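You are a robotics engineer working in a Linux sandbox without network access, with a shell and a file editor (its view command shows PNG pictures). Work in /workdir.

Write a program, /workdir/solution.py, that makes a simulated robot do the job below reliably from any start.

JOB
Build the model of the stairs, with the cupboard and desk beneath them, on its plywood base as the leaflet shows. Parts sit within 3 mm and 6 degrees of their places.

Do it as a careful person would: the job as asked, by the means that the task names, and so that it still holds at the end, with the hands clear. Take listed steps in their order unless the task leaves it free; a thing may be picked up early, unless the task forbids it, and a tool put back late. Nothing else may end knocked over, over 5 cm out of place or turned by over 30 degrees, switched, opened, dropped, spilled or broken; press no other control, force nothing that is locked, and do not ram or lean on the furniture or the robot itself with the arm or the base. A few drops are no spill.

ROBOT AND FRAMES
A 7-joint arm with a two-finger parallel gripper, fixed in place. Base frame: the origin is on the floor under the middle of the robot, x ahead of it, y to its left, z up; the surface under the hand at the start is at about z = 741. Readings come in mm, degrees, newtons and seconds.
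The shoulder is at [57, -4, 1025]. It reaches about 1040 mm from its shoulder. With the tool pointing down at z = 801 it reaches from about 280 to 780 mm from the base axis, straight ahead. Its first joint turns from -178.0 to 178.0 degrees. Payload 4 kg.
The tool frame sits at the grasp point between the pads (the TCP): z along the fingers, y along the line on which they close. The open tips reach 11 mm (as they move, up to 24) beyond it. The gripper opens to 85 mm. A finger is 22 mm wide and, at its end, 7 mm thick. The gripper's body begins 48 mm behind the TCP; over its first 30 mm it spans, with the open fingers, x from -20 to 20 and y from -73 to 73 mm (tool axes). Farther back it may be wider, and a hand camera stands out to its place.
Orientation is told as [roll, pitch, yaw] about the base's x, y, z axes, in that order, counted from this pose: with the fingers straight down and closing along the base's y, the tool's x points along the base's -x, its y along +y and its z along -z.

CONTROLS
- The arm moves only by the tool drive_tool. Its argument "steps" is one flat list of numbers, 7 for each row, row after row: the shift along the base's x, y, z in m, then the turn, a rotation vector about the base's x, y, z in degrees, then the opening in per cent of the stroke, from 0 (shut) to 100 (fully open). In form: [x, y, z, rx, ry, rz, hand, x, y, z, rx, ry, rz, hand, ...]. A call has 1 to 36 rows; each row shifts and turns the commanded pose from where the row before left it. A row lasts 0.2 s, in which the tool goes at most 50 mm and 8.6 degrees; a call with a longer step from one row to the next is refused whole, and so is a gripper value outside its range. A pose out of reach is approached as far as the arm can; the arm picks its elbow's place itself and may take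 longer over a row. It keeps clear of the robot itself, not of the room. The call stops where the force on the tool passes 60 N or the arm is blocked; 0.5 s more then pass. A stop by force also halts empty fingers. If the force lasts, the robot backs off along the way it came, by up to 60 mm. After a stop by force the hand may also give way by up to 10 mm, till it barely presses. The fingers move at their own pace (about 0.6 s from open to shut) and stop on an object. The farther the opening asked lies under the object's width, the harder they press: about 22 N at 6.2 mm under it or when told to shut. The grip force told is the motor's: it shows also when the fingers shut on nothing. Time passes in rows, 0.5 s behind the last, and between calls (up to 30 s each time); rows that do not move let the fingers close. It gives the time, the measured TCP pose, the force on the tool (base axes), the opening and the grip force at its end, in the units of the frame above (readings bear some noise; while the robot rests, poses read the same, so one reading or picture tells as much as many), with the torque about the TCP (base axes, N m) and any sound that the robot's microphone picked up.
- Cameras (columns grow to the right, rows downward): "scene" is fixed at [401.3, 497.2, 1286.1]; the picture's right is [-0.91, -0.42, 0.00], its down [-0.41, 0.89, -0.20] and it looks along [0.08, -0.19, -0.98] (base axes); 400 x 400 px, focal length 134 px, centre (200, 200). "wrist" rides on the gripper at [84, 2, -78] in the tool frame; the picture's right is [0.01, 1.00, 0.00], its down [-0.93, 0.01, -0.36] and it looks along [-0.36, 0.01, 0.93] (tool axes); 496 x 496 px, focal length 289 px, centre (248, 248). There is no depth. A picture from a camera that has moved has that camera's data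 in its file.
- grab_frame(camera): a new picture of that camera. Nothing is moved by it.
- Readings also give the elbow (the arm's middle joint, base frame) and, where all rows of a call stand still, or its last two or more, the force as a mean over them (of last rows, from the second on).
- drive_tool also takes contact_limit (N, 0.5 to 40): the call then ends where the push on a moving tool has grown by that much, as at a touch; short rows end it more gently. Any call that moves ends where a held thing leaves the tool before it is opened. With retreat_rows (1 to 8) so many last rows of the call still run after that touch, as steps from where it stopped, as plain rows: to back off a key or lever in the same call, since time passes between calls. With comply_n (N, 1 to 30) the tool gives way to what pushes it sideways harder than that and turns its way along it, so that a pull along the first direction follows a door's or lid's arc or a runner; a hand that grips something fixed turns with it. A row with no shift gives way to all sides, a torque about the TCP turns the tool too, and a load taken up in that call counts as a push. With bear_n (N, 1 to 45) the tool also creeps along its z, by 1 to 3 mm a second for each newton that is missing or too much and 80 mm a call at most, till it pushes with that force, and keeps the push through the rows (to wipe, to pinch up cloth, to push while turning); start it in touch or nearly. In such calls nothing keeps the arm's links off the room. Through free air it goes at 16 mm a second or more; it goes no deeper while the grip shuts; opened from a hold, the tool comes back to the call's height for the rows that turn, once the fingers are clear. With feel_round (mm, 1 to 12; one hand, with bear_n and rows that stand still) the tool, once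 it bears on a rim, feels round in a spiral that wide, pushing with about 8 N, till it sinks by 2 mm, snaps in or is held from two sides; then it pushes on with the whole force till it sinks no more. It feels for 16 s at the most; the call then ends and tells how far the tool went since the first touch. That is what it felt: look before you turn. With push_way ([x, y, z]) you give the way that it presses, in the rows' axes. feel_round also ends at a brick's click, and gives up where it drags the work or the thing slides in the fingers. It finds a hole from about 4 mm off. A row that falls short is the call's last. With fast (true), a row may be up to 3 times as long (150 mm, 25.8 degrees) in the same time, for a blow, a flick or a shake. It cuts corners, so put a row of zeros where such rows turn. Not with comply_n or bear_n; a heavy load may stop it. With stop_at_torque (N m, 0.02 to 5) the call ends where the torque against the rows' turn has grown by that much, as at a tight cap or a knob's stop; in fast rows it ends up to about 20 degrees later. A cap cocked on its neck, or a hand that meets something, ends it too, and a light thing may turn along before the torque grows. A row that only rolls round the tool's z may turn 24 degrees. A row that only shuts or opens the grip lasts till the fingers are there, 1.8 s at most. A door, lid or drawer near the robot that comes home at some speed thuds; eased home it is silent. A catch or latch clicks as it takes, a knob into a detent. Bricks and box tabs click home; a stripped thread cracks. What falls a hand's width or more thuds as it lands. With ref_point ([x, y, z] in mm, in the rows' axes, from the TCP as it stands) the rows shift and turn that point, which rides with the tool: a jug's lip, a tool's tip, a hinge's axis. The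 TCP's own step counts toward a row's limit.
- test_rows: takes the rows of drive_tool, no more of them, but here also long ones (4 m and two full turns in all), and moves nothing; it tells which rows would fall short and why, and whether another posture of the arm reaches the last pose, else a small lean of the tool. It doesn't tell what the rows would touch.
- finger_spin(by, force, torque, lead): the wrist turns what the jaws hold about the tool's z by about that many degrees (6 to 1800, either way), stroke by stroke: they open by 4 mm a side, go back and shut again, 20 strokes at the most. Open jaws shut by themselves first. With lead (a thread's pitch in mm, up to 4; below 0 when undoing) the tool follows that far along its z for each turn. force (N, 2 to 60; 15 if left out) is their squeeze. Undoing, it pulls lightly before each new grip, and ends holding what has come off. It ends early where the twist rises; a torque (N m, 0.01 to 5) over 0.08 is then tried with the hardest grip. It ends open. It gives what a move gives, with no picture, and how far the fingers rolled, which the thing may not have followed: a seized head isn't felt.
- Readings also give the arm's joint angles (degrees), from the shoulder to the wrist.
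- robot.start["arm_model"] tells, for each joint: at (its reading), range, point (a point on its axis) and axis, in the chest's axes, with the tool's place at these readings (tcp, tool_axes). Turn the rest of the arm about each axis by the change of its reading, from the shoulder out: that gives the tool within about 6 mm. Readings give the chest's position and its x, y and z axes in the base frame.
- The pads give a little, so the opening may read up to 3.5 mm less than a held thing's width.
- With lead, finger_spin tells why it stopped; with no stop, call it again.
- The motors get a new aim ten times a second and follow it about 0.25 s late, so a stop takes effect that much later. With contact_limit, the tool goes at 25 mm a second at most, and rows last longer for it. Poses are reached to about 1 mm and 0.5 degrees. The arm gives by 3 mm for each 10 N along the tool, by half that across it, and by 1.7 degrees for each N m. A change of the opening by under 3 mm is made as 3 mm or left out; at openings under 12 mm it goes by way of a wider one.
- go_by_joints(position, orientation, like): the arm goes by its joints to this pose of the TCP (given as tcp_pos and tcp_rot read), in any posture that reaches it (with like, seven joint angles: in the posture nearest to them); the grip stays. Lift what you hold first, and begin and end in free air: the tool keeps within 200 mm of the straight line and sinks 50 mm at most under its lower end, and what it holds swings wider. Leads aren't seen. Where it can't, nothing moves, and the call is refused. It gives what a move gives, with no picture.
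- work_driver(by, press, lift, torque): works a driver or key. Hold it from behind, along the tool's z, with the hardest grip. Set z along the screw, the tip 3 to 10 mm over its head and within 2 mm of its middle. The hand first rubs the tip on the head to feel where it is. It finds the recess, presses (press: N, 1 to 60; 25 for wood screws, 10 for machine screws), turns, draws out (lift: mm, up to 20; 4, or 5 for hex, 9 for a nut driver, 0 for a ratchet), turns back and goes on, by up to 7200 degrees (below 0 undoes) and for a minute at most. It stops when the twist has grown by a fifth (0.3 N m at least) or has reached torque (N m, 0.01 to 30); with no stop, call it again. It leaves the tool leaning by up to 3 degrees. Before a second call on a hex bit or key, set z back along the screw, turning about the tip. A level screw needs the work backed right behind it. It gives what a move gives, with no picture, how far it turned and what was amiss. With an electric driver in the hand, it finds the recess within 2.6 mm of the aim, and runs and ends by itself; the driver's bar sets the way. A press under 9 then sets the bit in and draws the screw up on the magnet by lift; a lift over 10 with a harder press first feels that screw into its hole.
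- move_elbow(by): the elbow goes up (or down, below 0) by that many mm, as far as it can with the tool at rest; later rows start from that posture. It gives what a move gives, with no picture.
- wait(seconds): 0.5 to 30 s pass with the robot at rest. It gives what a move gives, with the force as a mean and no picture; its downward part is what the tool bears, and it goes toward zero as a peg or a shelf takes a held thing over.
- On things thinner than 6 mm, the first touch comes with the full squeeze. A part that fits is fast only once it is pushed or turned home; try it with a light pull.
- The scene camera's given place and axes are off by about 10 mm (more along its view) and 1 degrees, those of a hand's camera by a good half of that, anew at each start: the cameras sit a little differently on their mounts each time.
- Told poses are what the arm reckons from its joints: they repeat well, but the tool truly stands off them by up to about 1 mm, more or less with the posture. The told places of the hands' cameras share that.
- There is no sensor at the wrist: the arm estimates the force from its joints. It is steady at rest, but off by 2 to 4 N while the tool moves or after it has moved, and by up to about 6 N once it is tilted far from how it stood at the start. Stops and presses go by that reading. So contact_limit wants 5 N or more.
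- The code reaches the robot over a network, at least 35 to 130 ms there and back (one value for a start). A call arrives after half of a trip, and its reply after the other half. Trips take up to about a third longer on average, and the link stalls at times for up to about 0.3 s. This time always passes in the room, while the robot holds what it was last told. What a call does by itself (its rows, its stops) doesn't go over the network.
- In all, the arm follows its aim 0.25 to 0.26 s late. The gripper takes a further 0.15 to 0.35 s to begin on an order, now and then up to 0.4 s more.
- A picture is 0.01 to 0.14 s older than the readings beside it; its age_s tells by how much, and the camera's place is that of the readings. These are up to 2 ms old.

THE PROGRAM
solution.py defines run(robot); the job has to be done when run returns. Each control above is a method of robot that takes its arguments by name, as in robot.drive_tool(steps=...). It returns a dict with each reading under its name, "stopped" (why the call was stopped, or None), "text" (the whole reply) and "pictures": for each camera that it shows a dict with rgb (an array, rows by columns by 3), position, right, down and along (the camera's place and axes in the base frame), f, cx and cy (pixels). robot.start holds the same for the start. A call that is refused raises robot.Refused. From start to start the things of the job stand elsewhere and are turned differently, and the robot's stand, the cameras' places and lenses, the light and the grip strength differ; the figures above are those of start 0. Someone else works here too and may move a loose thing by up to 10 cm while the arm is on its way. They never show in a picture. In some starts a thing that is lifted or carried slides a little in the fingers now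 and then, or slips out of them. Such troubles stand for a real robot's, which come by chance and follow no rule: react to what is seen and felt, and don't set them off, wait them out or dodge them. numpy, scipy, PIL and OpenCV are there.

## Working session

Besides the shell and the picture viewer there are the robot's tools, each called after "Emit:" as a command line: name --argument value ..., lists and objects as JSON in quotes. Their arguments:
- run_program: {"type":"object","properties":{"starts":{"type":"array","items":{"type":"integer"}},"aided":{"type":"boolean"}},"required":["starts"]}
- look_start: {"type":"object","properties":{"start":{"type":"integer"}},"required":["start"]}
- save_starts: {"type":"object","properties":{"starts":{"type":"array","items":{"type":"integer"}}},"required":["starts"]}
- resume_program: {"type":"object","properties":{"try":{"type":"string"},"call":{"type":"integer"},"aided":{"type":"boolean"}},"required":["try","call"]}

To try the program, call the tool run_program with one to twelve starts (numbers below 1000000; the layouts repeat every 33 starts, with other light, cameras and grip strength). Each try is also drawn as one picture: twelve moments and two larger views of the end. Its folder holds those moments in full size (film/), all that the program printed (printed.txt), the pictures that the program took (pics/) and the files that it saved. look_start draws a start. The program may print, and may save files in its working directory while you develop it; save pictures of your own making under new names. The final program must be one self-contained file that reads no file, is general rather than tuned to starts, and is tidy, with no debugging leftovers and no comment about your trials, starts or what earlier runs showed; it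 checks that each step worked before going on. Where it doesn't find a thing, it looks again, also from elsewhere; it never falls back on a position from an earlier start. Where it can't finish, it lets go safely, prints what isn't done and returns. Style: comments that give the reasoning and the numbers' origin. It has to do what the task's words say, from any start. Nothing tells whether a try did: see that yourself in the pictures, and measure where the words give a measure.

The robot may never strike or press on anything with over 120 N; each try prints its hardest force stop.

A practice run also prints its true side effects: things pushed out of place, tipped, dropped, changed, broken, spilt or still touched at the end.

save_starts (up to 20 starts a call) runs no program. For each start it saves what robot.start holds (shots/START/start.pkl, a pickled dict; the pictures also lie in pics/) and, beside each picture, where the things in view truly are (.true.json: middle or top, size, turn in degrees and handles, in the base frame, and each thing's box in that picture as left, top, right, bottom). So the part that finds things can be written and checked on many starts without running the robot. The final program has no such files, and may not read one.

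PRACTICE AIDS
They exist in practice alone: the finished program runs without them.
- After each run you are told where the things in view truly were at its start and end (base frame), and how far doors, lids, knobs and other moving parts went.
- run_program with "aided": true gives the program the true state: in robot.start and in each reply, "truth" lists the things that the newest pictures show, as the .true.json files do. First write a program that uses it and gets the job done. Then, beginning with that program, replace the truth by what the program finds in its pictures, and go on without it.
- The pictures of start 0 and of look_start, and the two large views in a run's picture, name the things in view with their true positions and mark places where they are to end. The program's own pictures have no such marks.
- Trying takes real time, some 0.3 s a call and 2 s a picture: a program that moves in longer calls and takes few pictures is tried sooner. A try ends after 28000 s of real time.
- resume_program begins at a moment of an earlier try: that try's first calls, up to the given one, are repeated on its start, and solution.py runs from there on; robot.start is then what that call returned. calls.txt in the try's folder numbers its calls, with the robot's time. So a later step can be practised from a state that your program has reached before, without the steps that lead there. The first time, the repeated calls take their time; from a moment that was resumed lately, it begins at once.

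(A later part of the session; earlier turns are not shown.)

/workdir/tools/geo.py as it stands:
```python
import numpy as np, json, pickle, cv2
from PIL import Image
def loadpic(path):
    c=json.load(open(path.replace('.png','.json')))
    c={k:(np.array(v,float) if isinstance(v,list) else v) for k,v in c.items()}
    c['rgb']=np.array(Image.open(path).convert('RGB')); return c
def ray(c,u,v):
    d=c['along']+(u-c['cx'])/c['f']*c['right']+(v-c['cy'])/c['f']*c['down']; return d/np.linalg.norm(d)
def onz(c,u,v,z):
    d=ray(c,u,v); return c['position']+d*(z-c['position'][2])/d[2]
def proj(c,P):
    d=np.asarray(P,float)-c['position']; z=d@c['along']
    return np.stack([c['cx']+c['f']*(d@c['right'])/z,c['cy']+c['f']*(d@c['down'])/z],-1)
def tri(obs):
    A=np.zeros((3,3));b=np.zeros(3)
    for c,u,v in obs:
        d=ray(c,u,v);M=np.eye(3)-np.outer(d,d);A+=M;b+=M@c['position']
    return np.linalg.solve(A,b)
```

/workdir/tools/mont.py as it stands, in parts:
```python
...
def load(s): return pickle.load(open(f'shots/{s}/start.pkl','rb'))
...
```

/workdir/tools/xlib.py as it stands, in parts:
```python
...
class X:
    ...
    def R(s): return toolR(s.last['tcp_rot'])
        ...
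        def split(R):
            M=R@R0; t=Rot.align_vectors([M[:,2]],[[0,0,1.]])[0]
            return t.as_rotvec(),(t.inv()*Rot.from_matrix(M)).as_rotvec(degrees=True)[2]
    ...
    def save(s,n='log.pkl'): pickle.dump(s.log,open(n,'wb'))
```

Emit:
run_program --starts '[1]' --aided true

```text
start 1: the program ran to its end; ended at 605 s after 375 calls; force stops 0; side effects: none; picture: runs/004_start1/film.png
truly, at the start (base frame, mm): model cupboard middle [798.0, 181.0, 760.0], turned -21.0 degrees; model desk leg middle [441.0, 30.0, 759.0], turned -127.0 degrees; model desk well middle [459.0, 264.0, 739.0], turned -28.0 degrees; model desk lid middle [658.0, 191.0, 735.0], turned -4.0 degrees; wall string middle [533.0, 141.0, 817.0], turned -4.0 degrees; open string middle [529.0, 86.0, 814.0], turned -4.0 degrees; stair tread middle [409.0, -347.0, 745.0], turned -21.0 degrees; newel post middle [339.0, -316.0, 790.0], turned -94.0 degrees; stair tread middle [405.0, -484.0, 745.0], turned -12.0 degrees; baluster middle [333.0, -403.0, 784.0], turned -94.0 degrees; stair tread middle [493.0, -351.0, 745.0], turned 0.0 degrees; baluster middle [330.0, -443.0, 784.0], turned -94.0 degrees; stair tread middle [492.0, -474.0, 745.0], turned 14.0 degrees; baluster middle [327.0, -483.0, 784.0], turned -94.0 degrees; stair tread middle [563.0, -372.0, 745.0], turned 0.0 degrees; baluster middle [324.0, -523.0, 784.0], turned -94.0 degrees
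truly, at the end (base frame, mm): model cupboard middle [798.0, 181.0, 760.0], turned -21.0 degrees; model desk leg middle [441.0, 30.0, 759.0], turned -127.0 degrees; model desk well middle [459.0, 264.0, 739.0], turned -28.0 degrees; model desk lid middle [658.0, 191.0, 735.0], turned -4.0 degrees; wall string middle [533.0, 141.0, 817.0], turned -4.0 degrees; open string middle [529.0, 86.0, 814.0], turned -4.0 degrees; stair tread middle [409.0, -347.0, 745.0], turned -21.0 degrees; newel post middle [339.0, -316.0, 790.0], turned -94.0 degrees; stair tread middle [405.0, -484.0, 745.0], turned -12.0 degrees; baluster middle [333.0, -403.0, 784.0], turned -94.0 degrees; stair tread middle [493.0, -351.0, 745.0], turned 0.0 degrees; baluster middle [330.0, -443.0, 784.0], turned -94.0 degrees; stair tread middle [492.0, -474.0, 745.0], turned 14.0 degrees; baluster middle [327.0, -483.0, 784.0], turned -94.0 degrees; stair tread middle [563.0, -372.0, 745.0], turned 0.0 degrees; baluster middle [324.0, -523.0, 784.0], turned -94.0 degrees
short [ 559. -352.  831.] [ 524.3 -376.3  866.7] [-39.2, 76.0, -4.9, 10.0, 5.4, 117.7, 1.5]
short [ 524. -376.  960.] [ 523.5 -374.3  877.1] [-39.1, 74.4, -5.0, 11.7, 5.3, 117.3, 1.2]
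short [ 383. -407.  930.] [ 378.1 -407.8  928.2] [-50.5, 62.8, 2.8, 32.7, -0.1, 117.9, 2.7]
short [ 384. -408.  930.] [ 383.5 -407.7  909.2] [-50.2, 65.1, -0.3, 31.6, 3.3, 117.4, 5.5]
short [ 429. -361.  960.] [ 416.8 -360.8  959.9] [-24.8, 62.7, 26.1, 37.5, 8.6, 117.3, 46.5]
short [ 429. -361.  849.] [ 425.2 -360.9  892.8] [-23.3, 72.5, 32.4, 32.7, 3.5, 117.8, 46.2]
short [ 425. -361.  960.] [ 424.9 -360.6  902.3] [-22.8, 71.2, 32.5, 33.8, 4.1, 117.4, 46.5]
short [494. 298. 960.] [490.  294.2 961.2] [39.7, 58.9, 11.3, 33.7, -2.9, 117.4, 24.5]
short [663. 199. 849.] [664.1 199.4 857.8] [26.6, 54.3, 19.4, 56.5, -15.6, 71.3, -9.7]
short [664. 199. 960.] [663.5 200.2 951.3] [25.7, 50.4, 20.8, 47.0, -16.0, 84.5, -10.3]
short [675. 246. 960.] [664.2 222.1 959.7] [25.3, 69.9, 10.0, 3.2, 2.0, 116.9, 61.1]
short [675. 246. 816.] [663.7 222.6 947.3] [25.9, 71.5, 11.9, 2.2, 1.5, 117.3, 60.4]
short [658. 249. 880.] [657.8 241.8 896.1] [34.5, 77.8, 57.7, 1.9, -29.8, 116.6, 63.9]
short [659. 249. 880.] [657.3 248.2 858.6] [36.7, 81.9, 71.1, 1.6, -39.7, 115.2, 63.9]
short [795. 178. 960.] [768.2 183.6 959.1] [17.3, 69.7, 82.4, 2.1, -79.1, 103.1, -111.3]
short [795. 178. 861.] [780.8 179.6 900.8] [15.5, 74.5, 86.9, 2.2, -87.1, 99.7, -132.6]
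short [781. 180. 960.] [780.1 179.8 911.8] [15.3, 73.6, 86.6, 1.7, -86.9, 100.2, -132.9]
short [798. 177. 960.] [780.  179.9 914.1] [15.2, 73.4, 86.5, 1.5, -86.9, 100.3, -131.8]
short [798. 177. 861.] [780.4 179.  908.4] [15.3, 73.9, 86.7, 2.2, -87.3, 100.0, -128.3]
short [780. 179. 960.] [778.1 178.8 925.6] [15.2, 72.5, 86.3, 1.9, -86.9, 101.0, -128.5]
short [798. 185. 960.] [778.2 178.3 926.3] [15.4, 72.5, 90.0, 2.4, -90.5, 101.1, -117.1]
short [798. 185. 861.] [778.2 179.7 918.5] [15.9, 73.2, 95.8, 2.3, -95.6, 100.9, -94.7]
short [778. 180. 960.] [776.6 178.  928.4] [15.7, 72.4, 95.5, 2.0, -95.3, 101.5, -94.9]
short [795. 184. 960.] [776.5 178.3 931.8] [16.1, 72.2, 100.1, 2.1, -99.2, 101.7, -71.8]
short [795. 184. 861.] [779.  178.7 912.7] [16.7, 74.0, 110.9, 2.4, -109.1, 100.9, -21.8]
short [779. 179. 960.] [777.6 178.9 924.3] [16.7, 73.0, 110.6, 2.0, -108.5, 101.4, -22.2]
short [798. 223. 960.] [786.6 165.4 959.6] [11.5, 70.6, 105.1, 2.8, -113.5, 101.2, -60.8]
short [798. 223. 850.] [785.  169.  951.9] [12.7, 71.0, 108.2, 2.3, -113.9, 101.1, -52.7]
```

```bash
cd /workdir; mkdir -p data; cp runs/004_start1/log.pkl data/x1.pkl; ls -la data; cat > tools/show.py <<'E'
import pickle,numpy as np,cv2,sys
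from PIL import Image
# show.py log out cols scale crop(l,t,r,b) idx...
L=pickle.load(open(sys.argv[1],'rb'));cols=int(sys.argv[3]);sc=float(sys.argv[4]);l,t,r,b=map(int,sys.argv[5].split(','))
ims=[]
for i in map(int,sys.argv[6:]):
    im=np.ascontiguousarray(np.rot90(L[i]['pic']['rgb'][t:b,l:r],2));im=cv2.resize(im,None,fx=sc,fy=sc,interpolation=cv2.INTER_CUBIC)
    cv2.putText(im,f"{i} {L[i]['name']}",(4,16),0,.5,(255,0,255),1);ims.append(im)
while len(ims)%cols: ims.append(ims[0]*0)
Image.fromarray(np.vstack([np.hstack(ims[i:i+cols]) for i in range(0,len(ims),cols)])).save(sys.argv[2])
E
python3 -c "
import pickle
L=pickle.load(open('data/x1.pkl','rb'));print(' '.join(f'{i}:{l[\"name\"]}' for i,l in enumerate(L)))"
python3 tools/show.py data/x1.pkl v/a.png 4 1.7 108,108,388,388 0 1 2 3 7 6 5 4 8 9 10 11
```

```text
total 81028
drwxr-xr-x 2 agent agent     4096 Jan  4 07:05 .
drwxr-xr-x 9 agent agent     4096 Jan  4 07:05 ..
-rw-r--r-- 1 agent agent 82961718 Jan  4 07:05 x1.pkl
0:leaf235_1.5 1:leaf235_0.5 2:leaf235_-0.5 3:leaf235_-1.5 4:leaf145_-1.5 5:leaf145_-0.5 6:leaf145_0.5 7:leaf145_1.5 8:leaf52_1.5 9:leaf52_0.5 10:leaf52_-0.5 11:leaf52_-1.5 12:base_0_0_300 13:base_45_0_300 14:base_90_0_300 15:base_135_0_300 16:base_180_0_300 17:base_225_0_300 18:base_270_0_300 19:base_315_0_300 20:base-230_0_10_190 21:base-230_90_10_190 22:base-230_270_10_190 23:base-130_0_10_190 24:base-130_90_10_190 25:base-130_270_10_190 26:base-30_0_10_190 27:base-30_90_10_190 28:base-30_270_10_190 29:base_0_-35_190 30:base_90_-35_190 31:tread_0_10_160 32:tread_90_10_160 33:tread_180_10_160 34:tread_270_10_160 35:tread_90_-35_200 36:tread_180_-35_200 37:rack_0_-35_200 38:rack_45_-35_200 39:rack_135_-35_200 40:rack_180_-35_200 41:rack_180_-55_200 42:rack_0_10_170 43:rack_90_10_170 44:rack_180_10_170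 45:rack_270_10_170 46:rail-215_0_5_180 47:rail-215_90_5_180 48:rail-215_180_5_180 49:rail-215_90_-35_200 50:rail-215_135_-35_200 51:rail-215_180_-35_200 52:rail-110_0_5_180 53:rail-110_90_5_180 54:rail-110_180_5_180 55:rail-110_90_-35_200 56:rail-110_135_-35_200 57:rail-110_180_-35_200 58:rail0_0_5_180 59:rail0_90_5_180 60:rail0_180_5_180 61:rail0_90_-35_200 62:rail0_135_-35_200 63:leg_45_0_180 64:leg_90_0_180 65:leg_135_0_180 66:leg_45_-35_180 67:leg_90_-35_180 68:leg_135_-35_180 69:well_0_0_160 70:well_225_0_160 71:well_270_0_160 72:well_315_0_160 73:well_225_-35_180 74:well_270_-35_180 75:well_315_-35_180 76:lid_180_0_200 77:lid_225_0_200 78:lid_270_0_200 79:lid_250_-35_180 80:lid_270_-35_180 81:lid_315_-35_180 82:cup_45_-5_180 83:cup_90_-5_180 84:cup_270_-5_180 85:cup_315_-5_180 86:cup_70_-30_180 87:cup_270_-30_180 88:cup_315_-30_180 89:str_0_0_300 90:str_45_0_300 91:str_90_0_300 92:str_135_0_300 93:str_180_0_300 94:str_225_0_300 95:str_270_0_300 96:str_315_0_300 97:str450_90_-40_250 98:str450_270_-40_250 99:str450_0_5_190 100:str450_90_5_190 101:str450_270_5_190 102:str530_90_-40_250 103:str530_270_-40_250 104:str530_0_5_190 105:str530_90_5_190 106:str530_270_5_190 107:str610_90_-40_250 108:str610_270_-40_250 109:str610_0_5_190 110:str610_90_5_190 111:str610_270_5_190
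```

View /workdir/v/a.png

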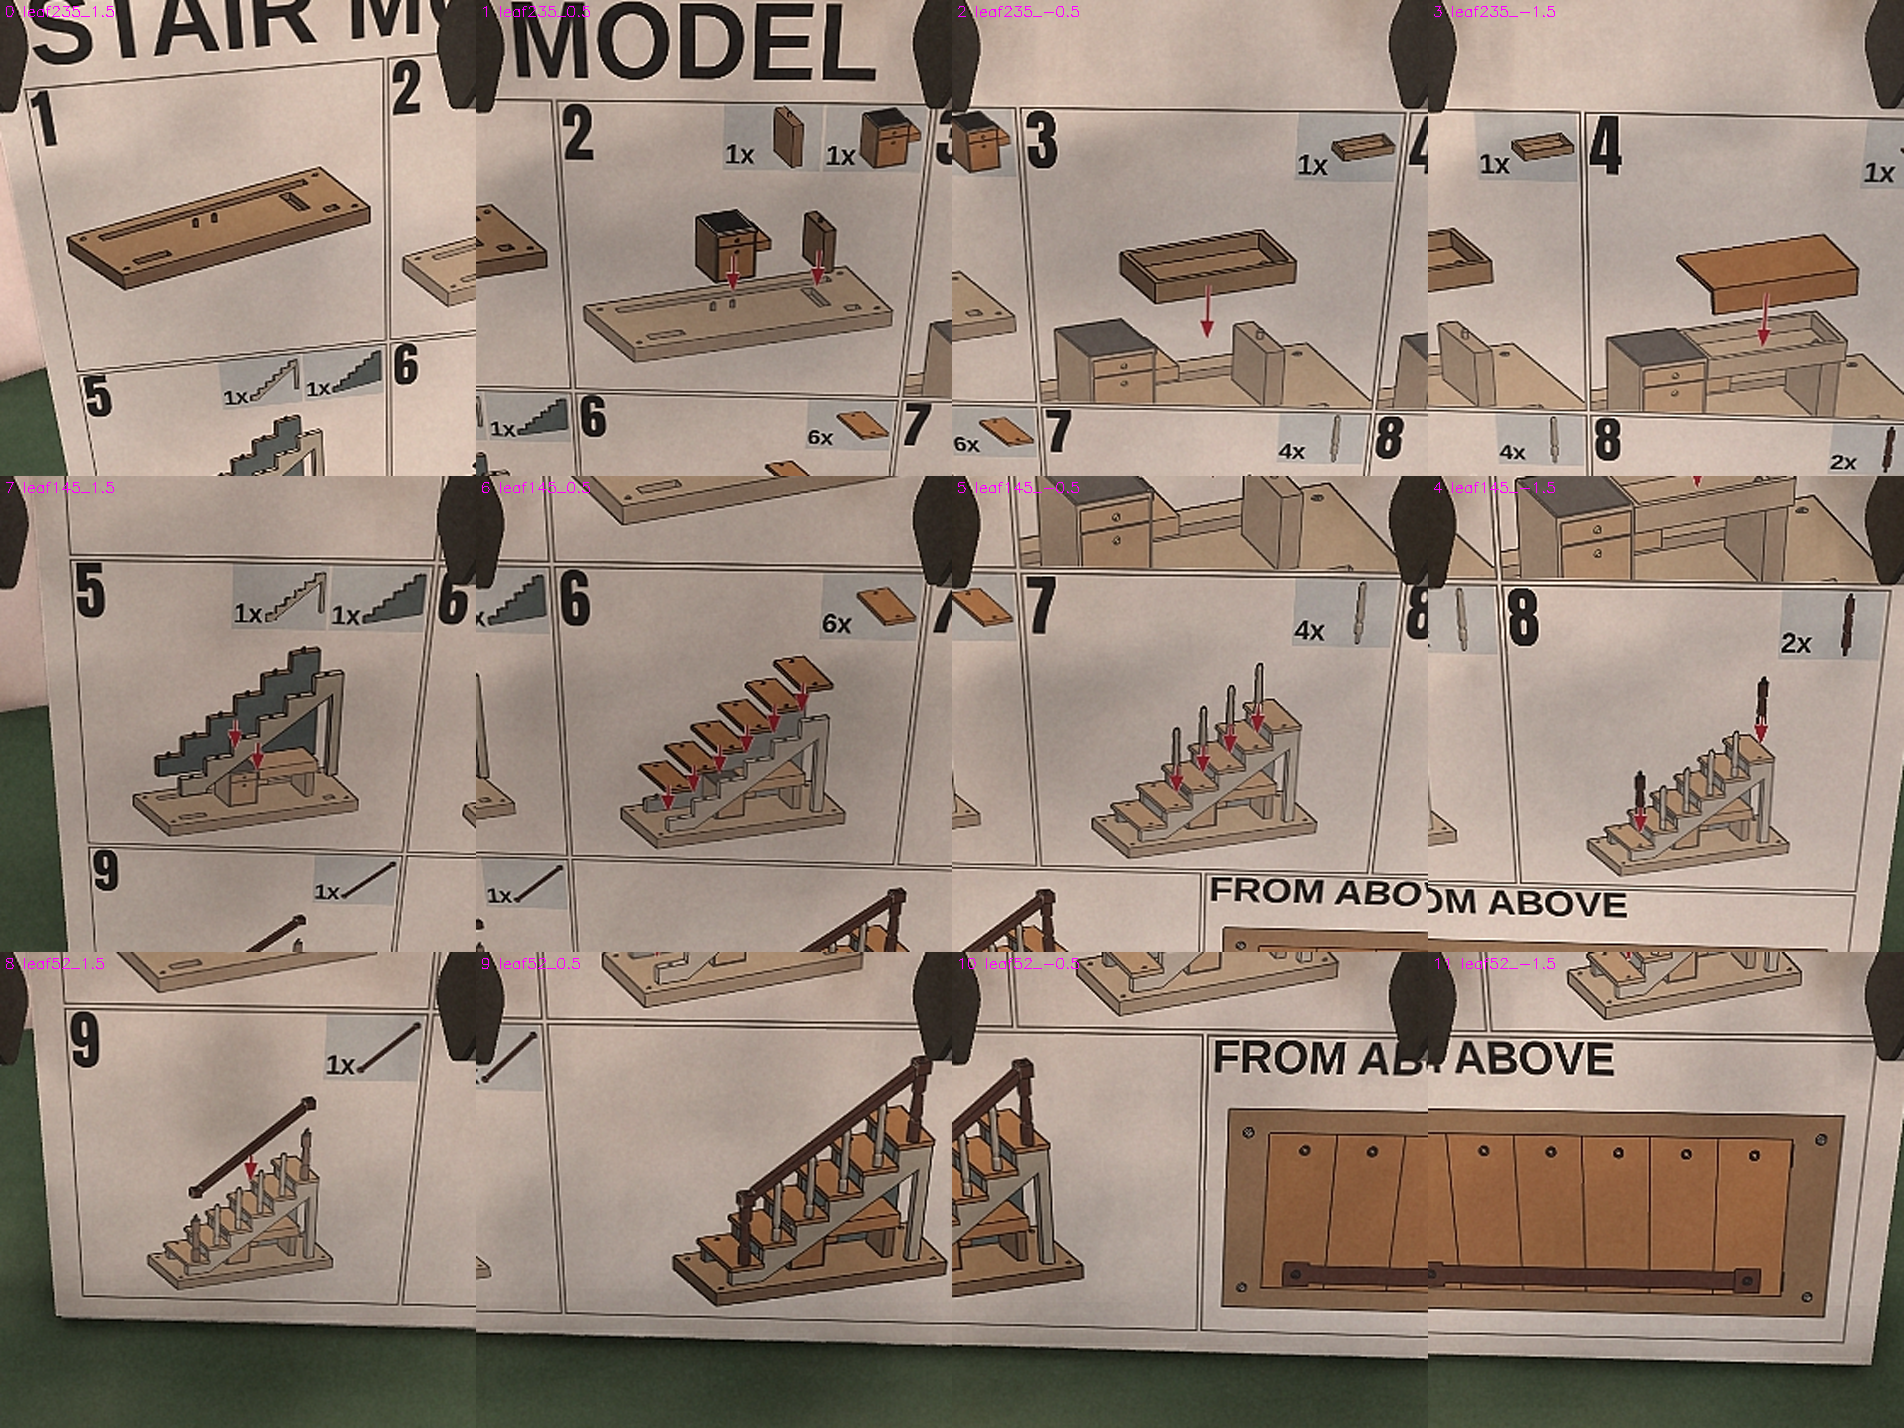

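```bash
cd /workdir; python3 tools/show.py data/x1.pkl v/a.png 4 1.6 98,98,398,398 64 66 67 69 71 73 75 79 80 81 82 85 86 87 88 31;  python3 tools/show.py data/x1.pkl v/b.png 4 1.3 68,50,428,410 37 38 41 42 46 49 50 52 57 58 61 62
```

```text
(no output)
```

View /workdir/v/a.png

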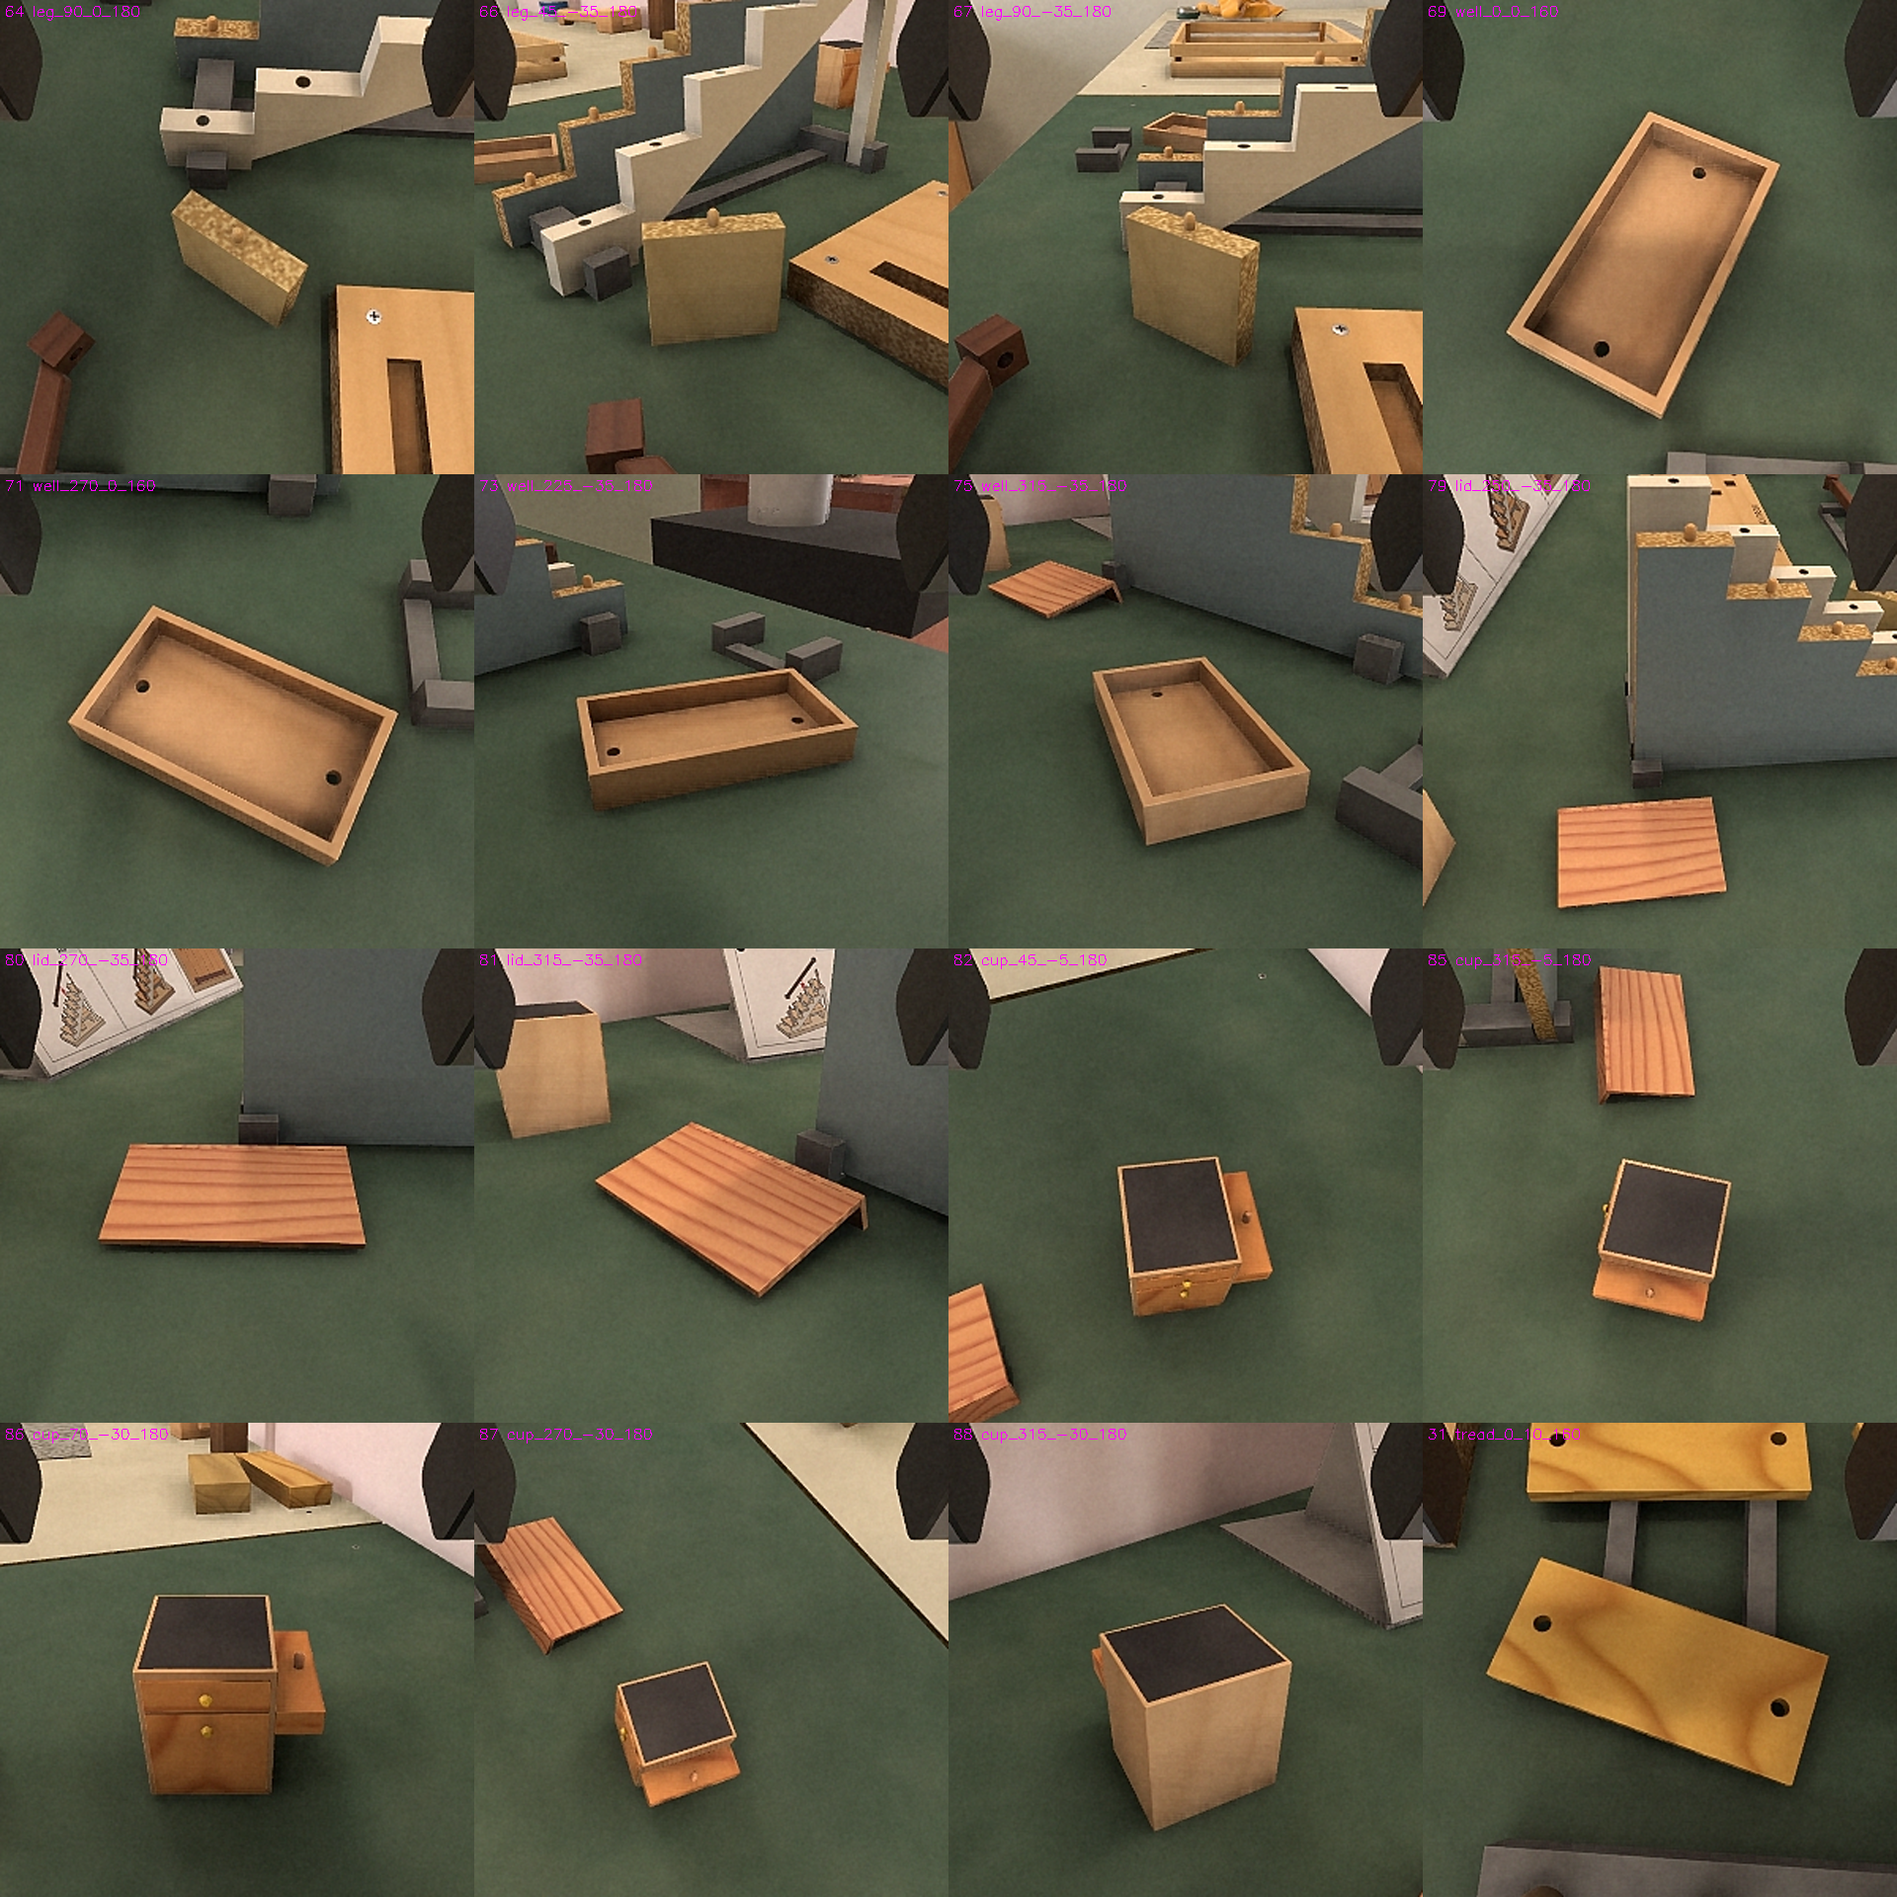

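View /workdir/v/b.png

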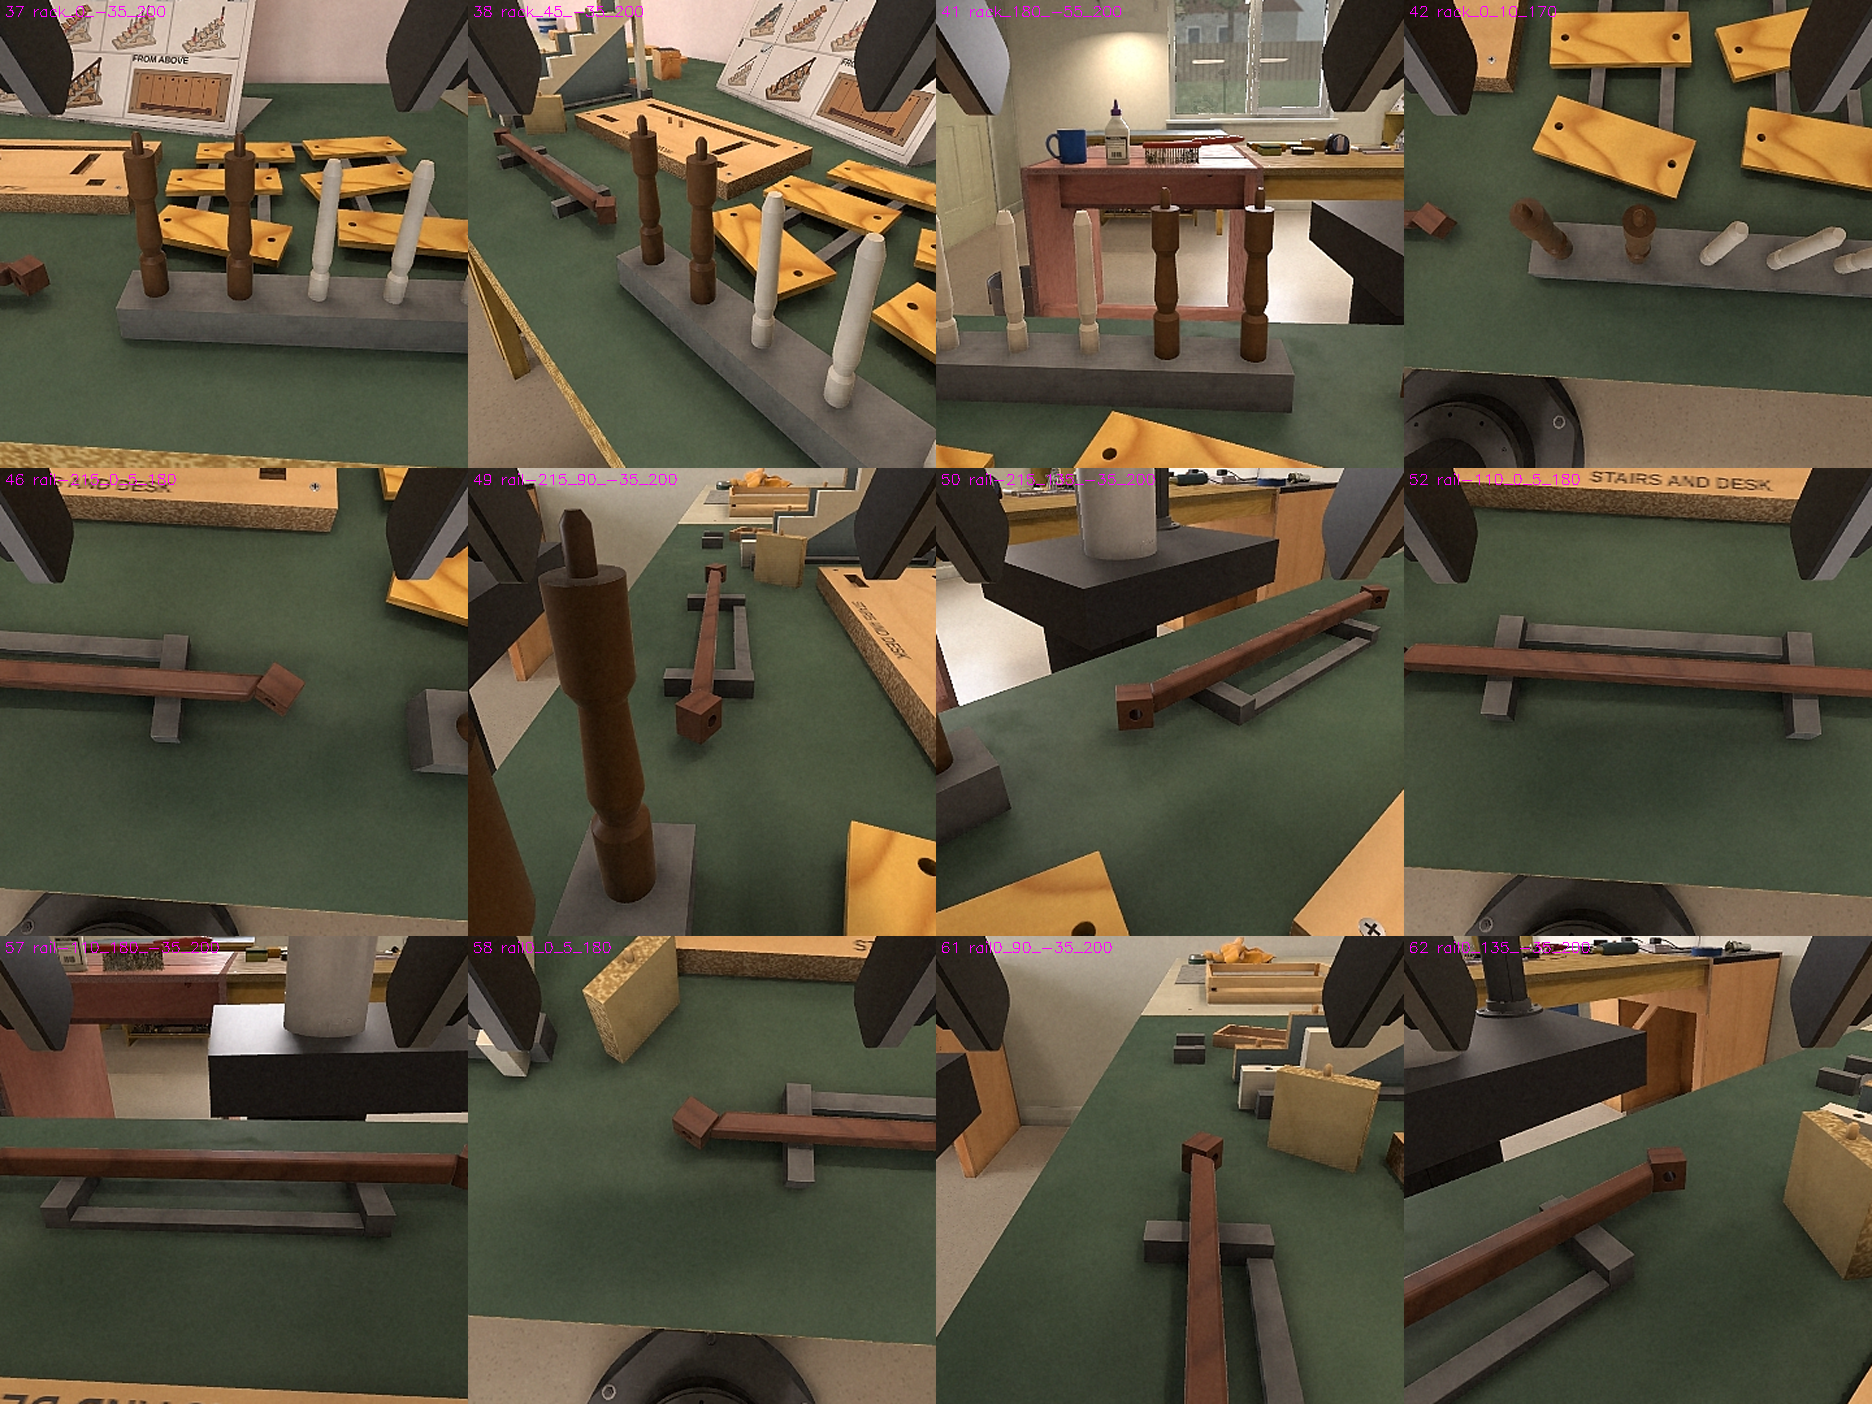

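```bash
cd /workdir
python3 - <<'E'
import pickle,cv2
L=pickle.load(open('/workdir/data/x1.pkl','rb'))
for l in L: l['pic']['jpg']=cv2.imencode('.jpg',l['pic'].pop('rgb'),[cv2.IMWRITE_JPEG_QUALITY,98,cv2.IMWRITE_JPEG_SAMPLING_FACTOR,cv2.IMWRITE_JPEG_SAMPLING_FACTOR_444])[1]
pickle.dump(L,open('/workdir/data/x1j.pkl','wb'))
E
ls -la data; cat > tools/ba.py <<'E'
import pickle,numpy as np,cv2,sys
from scipy.spatial.transform import Rotation as Rot
from scipy.optimize import least_squares
L=pickle.load(open('data/x1.pkl','rb'))
sift=cv2.SIFT_create(1500,contrastThreshold=0.02,enable_precise_upscale=True)
mx=np.max([l['pic']['rgb'].mean(2) for l in L],0); sd=np.std([l['pic']['rgb'][...,0].astype(float)-l['pic']['rgb'][...,2] for l in L],0)
mask=cv2.erode((sd>9).astype(np.uint8),np.ones((13,13)))
F=[];C=[]
for l in L:
    c=l['pic'];k,d=sift.detectAndCompute(cv2.cvtColor(c['rgb'],cv2.COLOR_RGB2GRAY),mask)
    F.append((np.array([p.pt for p in k]),d));U,_,V=np.linalg.svd(np.stack([c['right'],c['down'],c['along']],1));C.append((c['position'],U@V))
f=L[0]['pic']['f'];M=[]
print('cam in tool',np.mean([l['R'].T@(l['pic']['position']-l['p']) for l in L],0),np.std([l['R'].T@(l['pic']['position']-l['p']) for l in L],0))
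bf=cv2.BFMatcher()
for i in range(len(L)):
    for j in range(i+1,len(L)):
        if np.linalg.norm(C[i][0]-C[j][0])>260 or np.linalg.norm(C[i][0]-C[j][0])<25: continue
        for m,n in bf.knnMatch(F[i][1],F[j][1],k=2):
            if m.distance<.6*n.distance: M.append((i,j,*F[i][0][m.queryIdx],*F[j][0][m.trainIdx]))
M=np.array(M);P=np.array([c[0] for c in C]);R=np.array([c[1] for c in C])
def res(x,M):
    i=M[:,0].astype(int);j=M[:,1].astype(int);dR=Rot.from_rotvec(x[3:6],degrees=True).as_matrix()
    p=P+R@x[:3]
    if len(x)>8: p=p+x[8:].reshape(-1,3)
    def ray(k,uv):
        q=(uv+.5-248)/(f+x[6]);q=q*(1+x[7]*(q**2).sum(1,keepdims=True));d=np.c_[q,np.ones(len(q))];d/=np.linalg.norm(d,axis=1,keepdims=True)
        return np.einsum('nij,nj->ni',R[k]@dR,d)
    a=ray(i,M[:,2:4]);b=ray(j,M[:,4:6]);t=p[j]-p[i]
    na=np.cross(t,a);nb=np.cross(t,b)
    return f*(na*b).sum(1)/np.sqrt((na**2).sum(1)+(nb**2).sum(1))
M=M[abs(res(np.zeros(8),M))<25];print(len(M))
for n in (6,8):
    x=np.zeros(n)
    for sc in (5,1,.5): x=least_squares(lambda x:res(np.r_[x,np.zeros(8-n)],M),x,loss='cauchy',f_scale=sc).x
    r=res(np.r_[x,np.zeros(8-n)],M);print(x.round(3),np.median(abs(r)))
    if n==6: np.save('data/x1_cal.npy',x)
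E
python3 tools/ba.py
```

```text
total 98096
drwxr-xr-x 2 agent agent     4096 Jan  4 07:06 .
drwxr-xr-x 9 agent agent     4096 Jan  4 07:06 ..
-rw-r--r-- 1 agent agent 82961718 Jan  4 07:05 x1.pkl
-rw-r--r-- 1 agent agent 17476846 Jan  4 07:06 x1j.pkl
cam in tool [ 79.57216477   2.32452612 -72.49715906] [0.21881838 0.23788221 0.22177437]
11747
[-1.346  3.765  4.788 -0.129  0.183 -0.043] 0.5941609513123077
[-1.350e+00  3.792e+00  4.664e+00 -1.210e-01  1.830e-01 -4.300e-02
  8.300e-02 -1.000e-03] 0.595236312208896
```

```bash
cd /workdir; cat >> tools/geo.py <<'E'
from scipy.spatial.transform import Rotation as Rot
def loadx1():
    import os
    if os.path.exists('/workdir/data/x1.pkl'): L=pickle.load(open('/workdir/data/x1.pkl','rb'))
    else:
        L=pickle.load(open('/workdir/data/x1j.pkl','rb'))
        for l in L: l['pic']['rgb']=cv2.imdecode(l['pic']['jpg'],1)
    x=np.load('/workdir/data/x1_cal.npy');C=[]
    for l in L:
        c=dict(l['pic']);U,_,V=np.linalg.svd(np.stack([c['right'],c['down'],c['along']],1));R=U@V
        c['position']=c['position']+R@x[:3];R=R@Rot.from_rotvec(x[3:6],degrees=True).as_matrix()
        c['right'],c['down'],c['along']=R.T;c['cx']-=.5;c['cy']-=.5;C.append(c)
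    return L,C
def warp(c,P):
    uv=proj(c,P).astype(np.float32);return cv2.remap(c['rgb'],uv[...,0],uv[...,1],cv2.INTER_CUBIC)
def ortho(cs,o,ex,ey,xr,yr,s,grid=10):
    U,V=np.meshgrid(np.arange(xr[0],xr[1],1/s),np.arange(yr[1],yr[0],-1/s))
    P=np.asarray(o,float)+U[...,None]*np.asarray(ex)+V[...,None]*np.asarray(ey)
    im=np.median([warp(c,P) for c in cs],0).astype(np.uint8)
    if grid:
        for a in range(int(np.ceil(xr[0]/grid))*grid,xr[1],grid):
            cv2.putText(im,str(a),(int((a-xr[0])*s)-10,10),0,.35,(0,255,255),1)
            for b in range(int(np.ceil(yr[0]/grid))*grid,yr[1],grid):
                cv2.drawMarker(im,(int((a-xr[0])*s),int((yr[1]-b)*s)),(0,120,255),cv2.MARKER_CROSS,5)
        for b in range(int(np.ceil(yr[0]/grid))*grid,yr[1],grid): cv2.putText(im,str(b),(0,int((yr[1]-b)*s)+4),0,.35,(0,255,255),1)
    return im
E
python3 - <<'E'
import sys; sys.path.insert(0,'/workdir/tools')
from geo import *
L,C=loadx1()
a=np.radians(-94.2);ex=np.array([np.cos(a),np.sin(a),0]);ey=np.array([-ex[1],ex[0],0]);ez=np.array([0,0,1.])
U,V=np.meshgrid(np.arange(-135,135,.5),np.arange(-58,58,.5))
for z in range(746,755):
    P=np.array([528,-138,z])+U[...,None]*ex+V[...,None]*ey
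    g=[cv2.cvtColor(warp(C[i],P),cv2.COLOR_RGB2GRAY).astype(np.float32) for i in range(12,20)]
    g=[i-cv2.GaussianBlur(i,(0,0),4) for i in g];print(z,np.std(g,0).mean())
im=ortho([C[i] for i in range(12,20)],[528,-138,750],ex,ey,(-160,160),(-80,80),5)
a=np.radians(-4.2);ex=np.array([np.cos(a),np.sin(a),0]);ey=np.array([-ex[1],ex[0],0])
im2=ortho([C[102]],np.array([529,86,735])-6*ey,ex,ez,(-160,160),(-10,170),5)
Image.fromarray(np.vstack([im,im2])).save('/workdir/v/a.png')
E
```

```text
746 7.6853657
747 6.8877854
748 5.764604
749 4.5165625
750 4.395073
751 5.7833633
752 7.1800427
753 8.106812
754 8.734185
```

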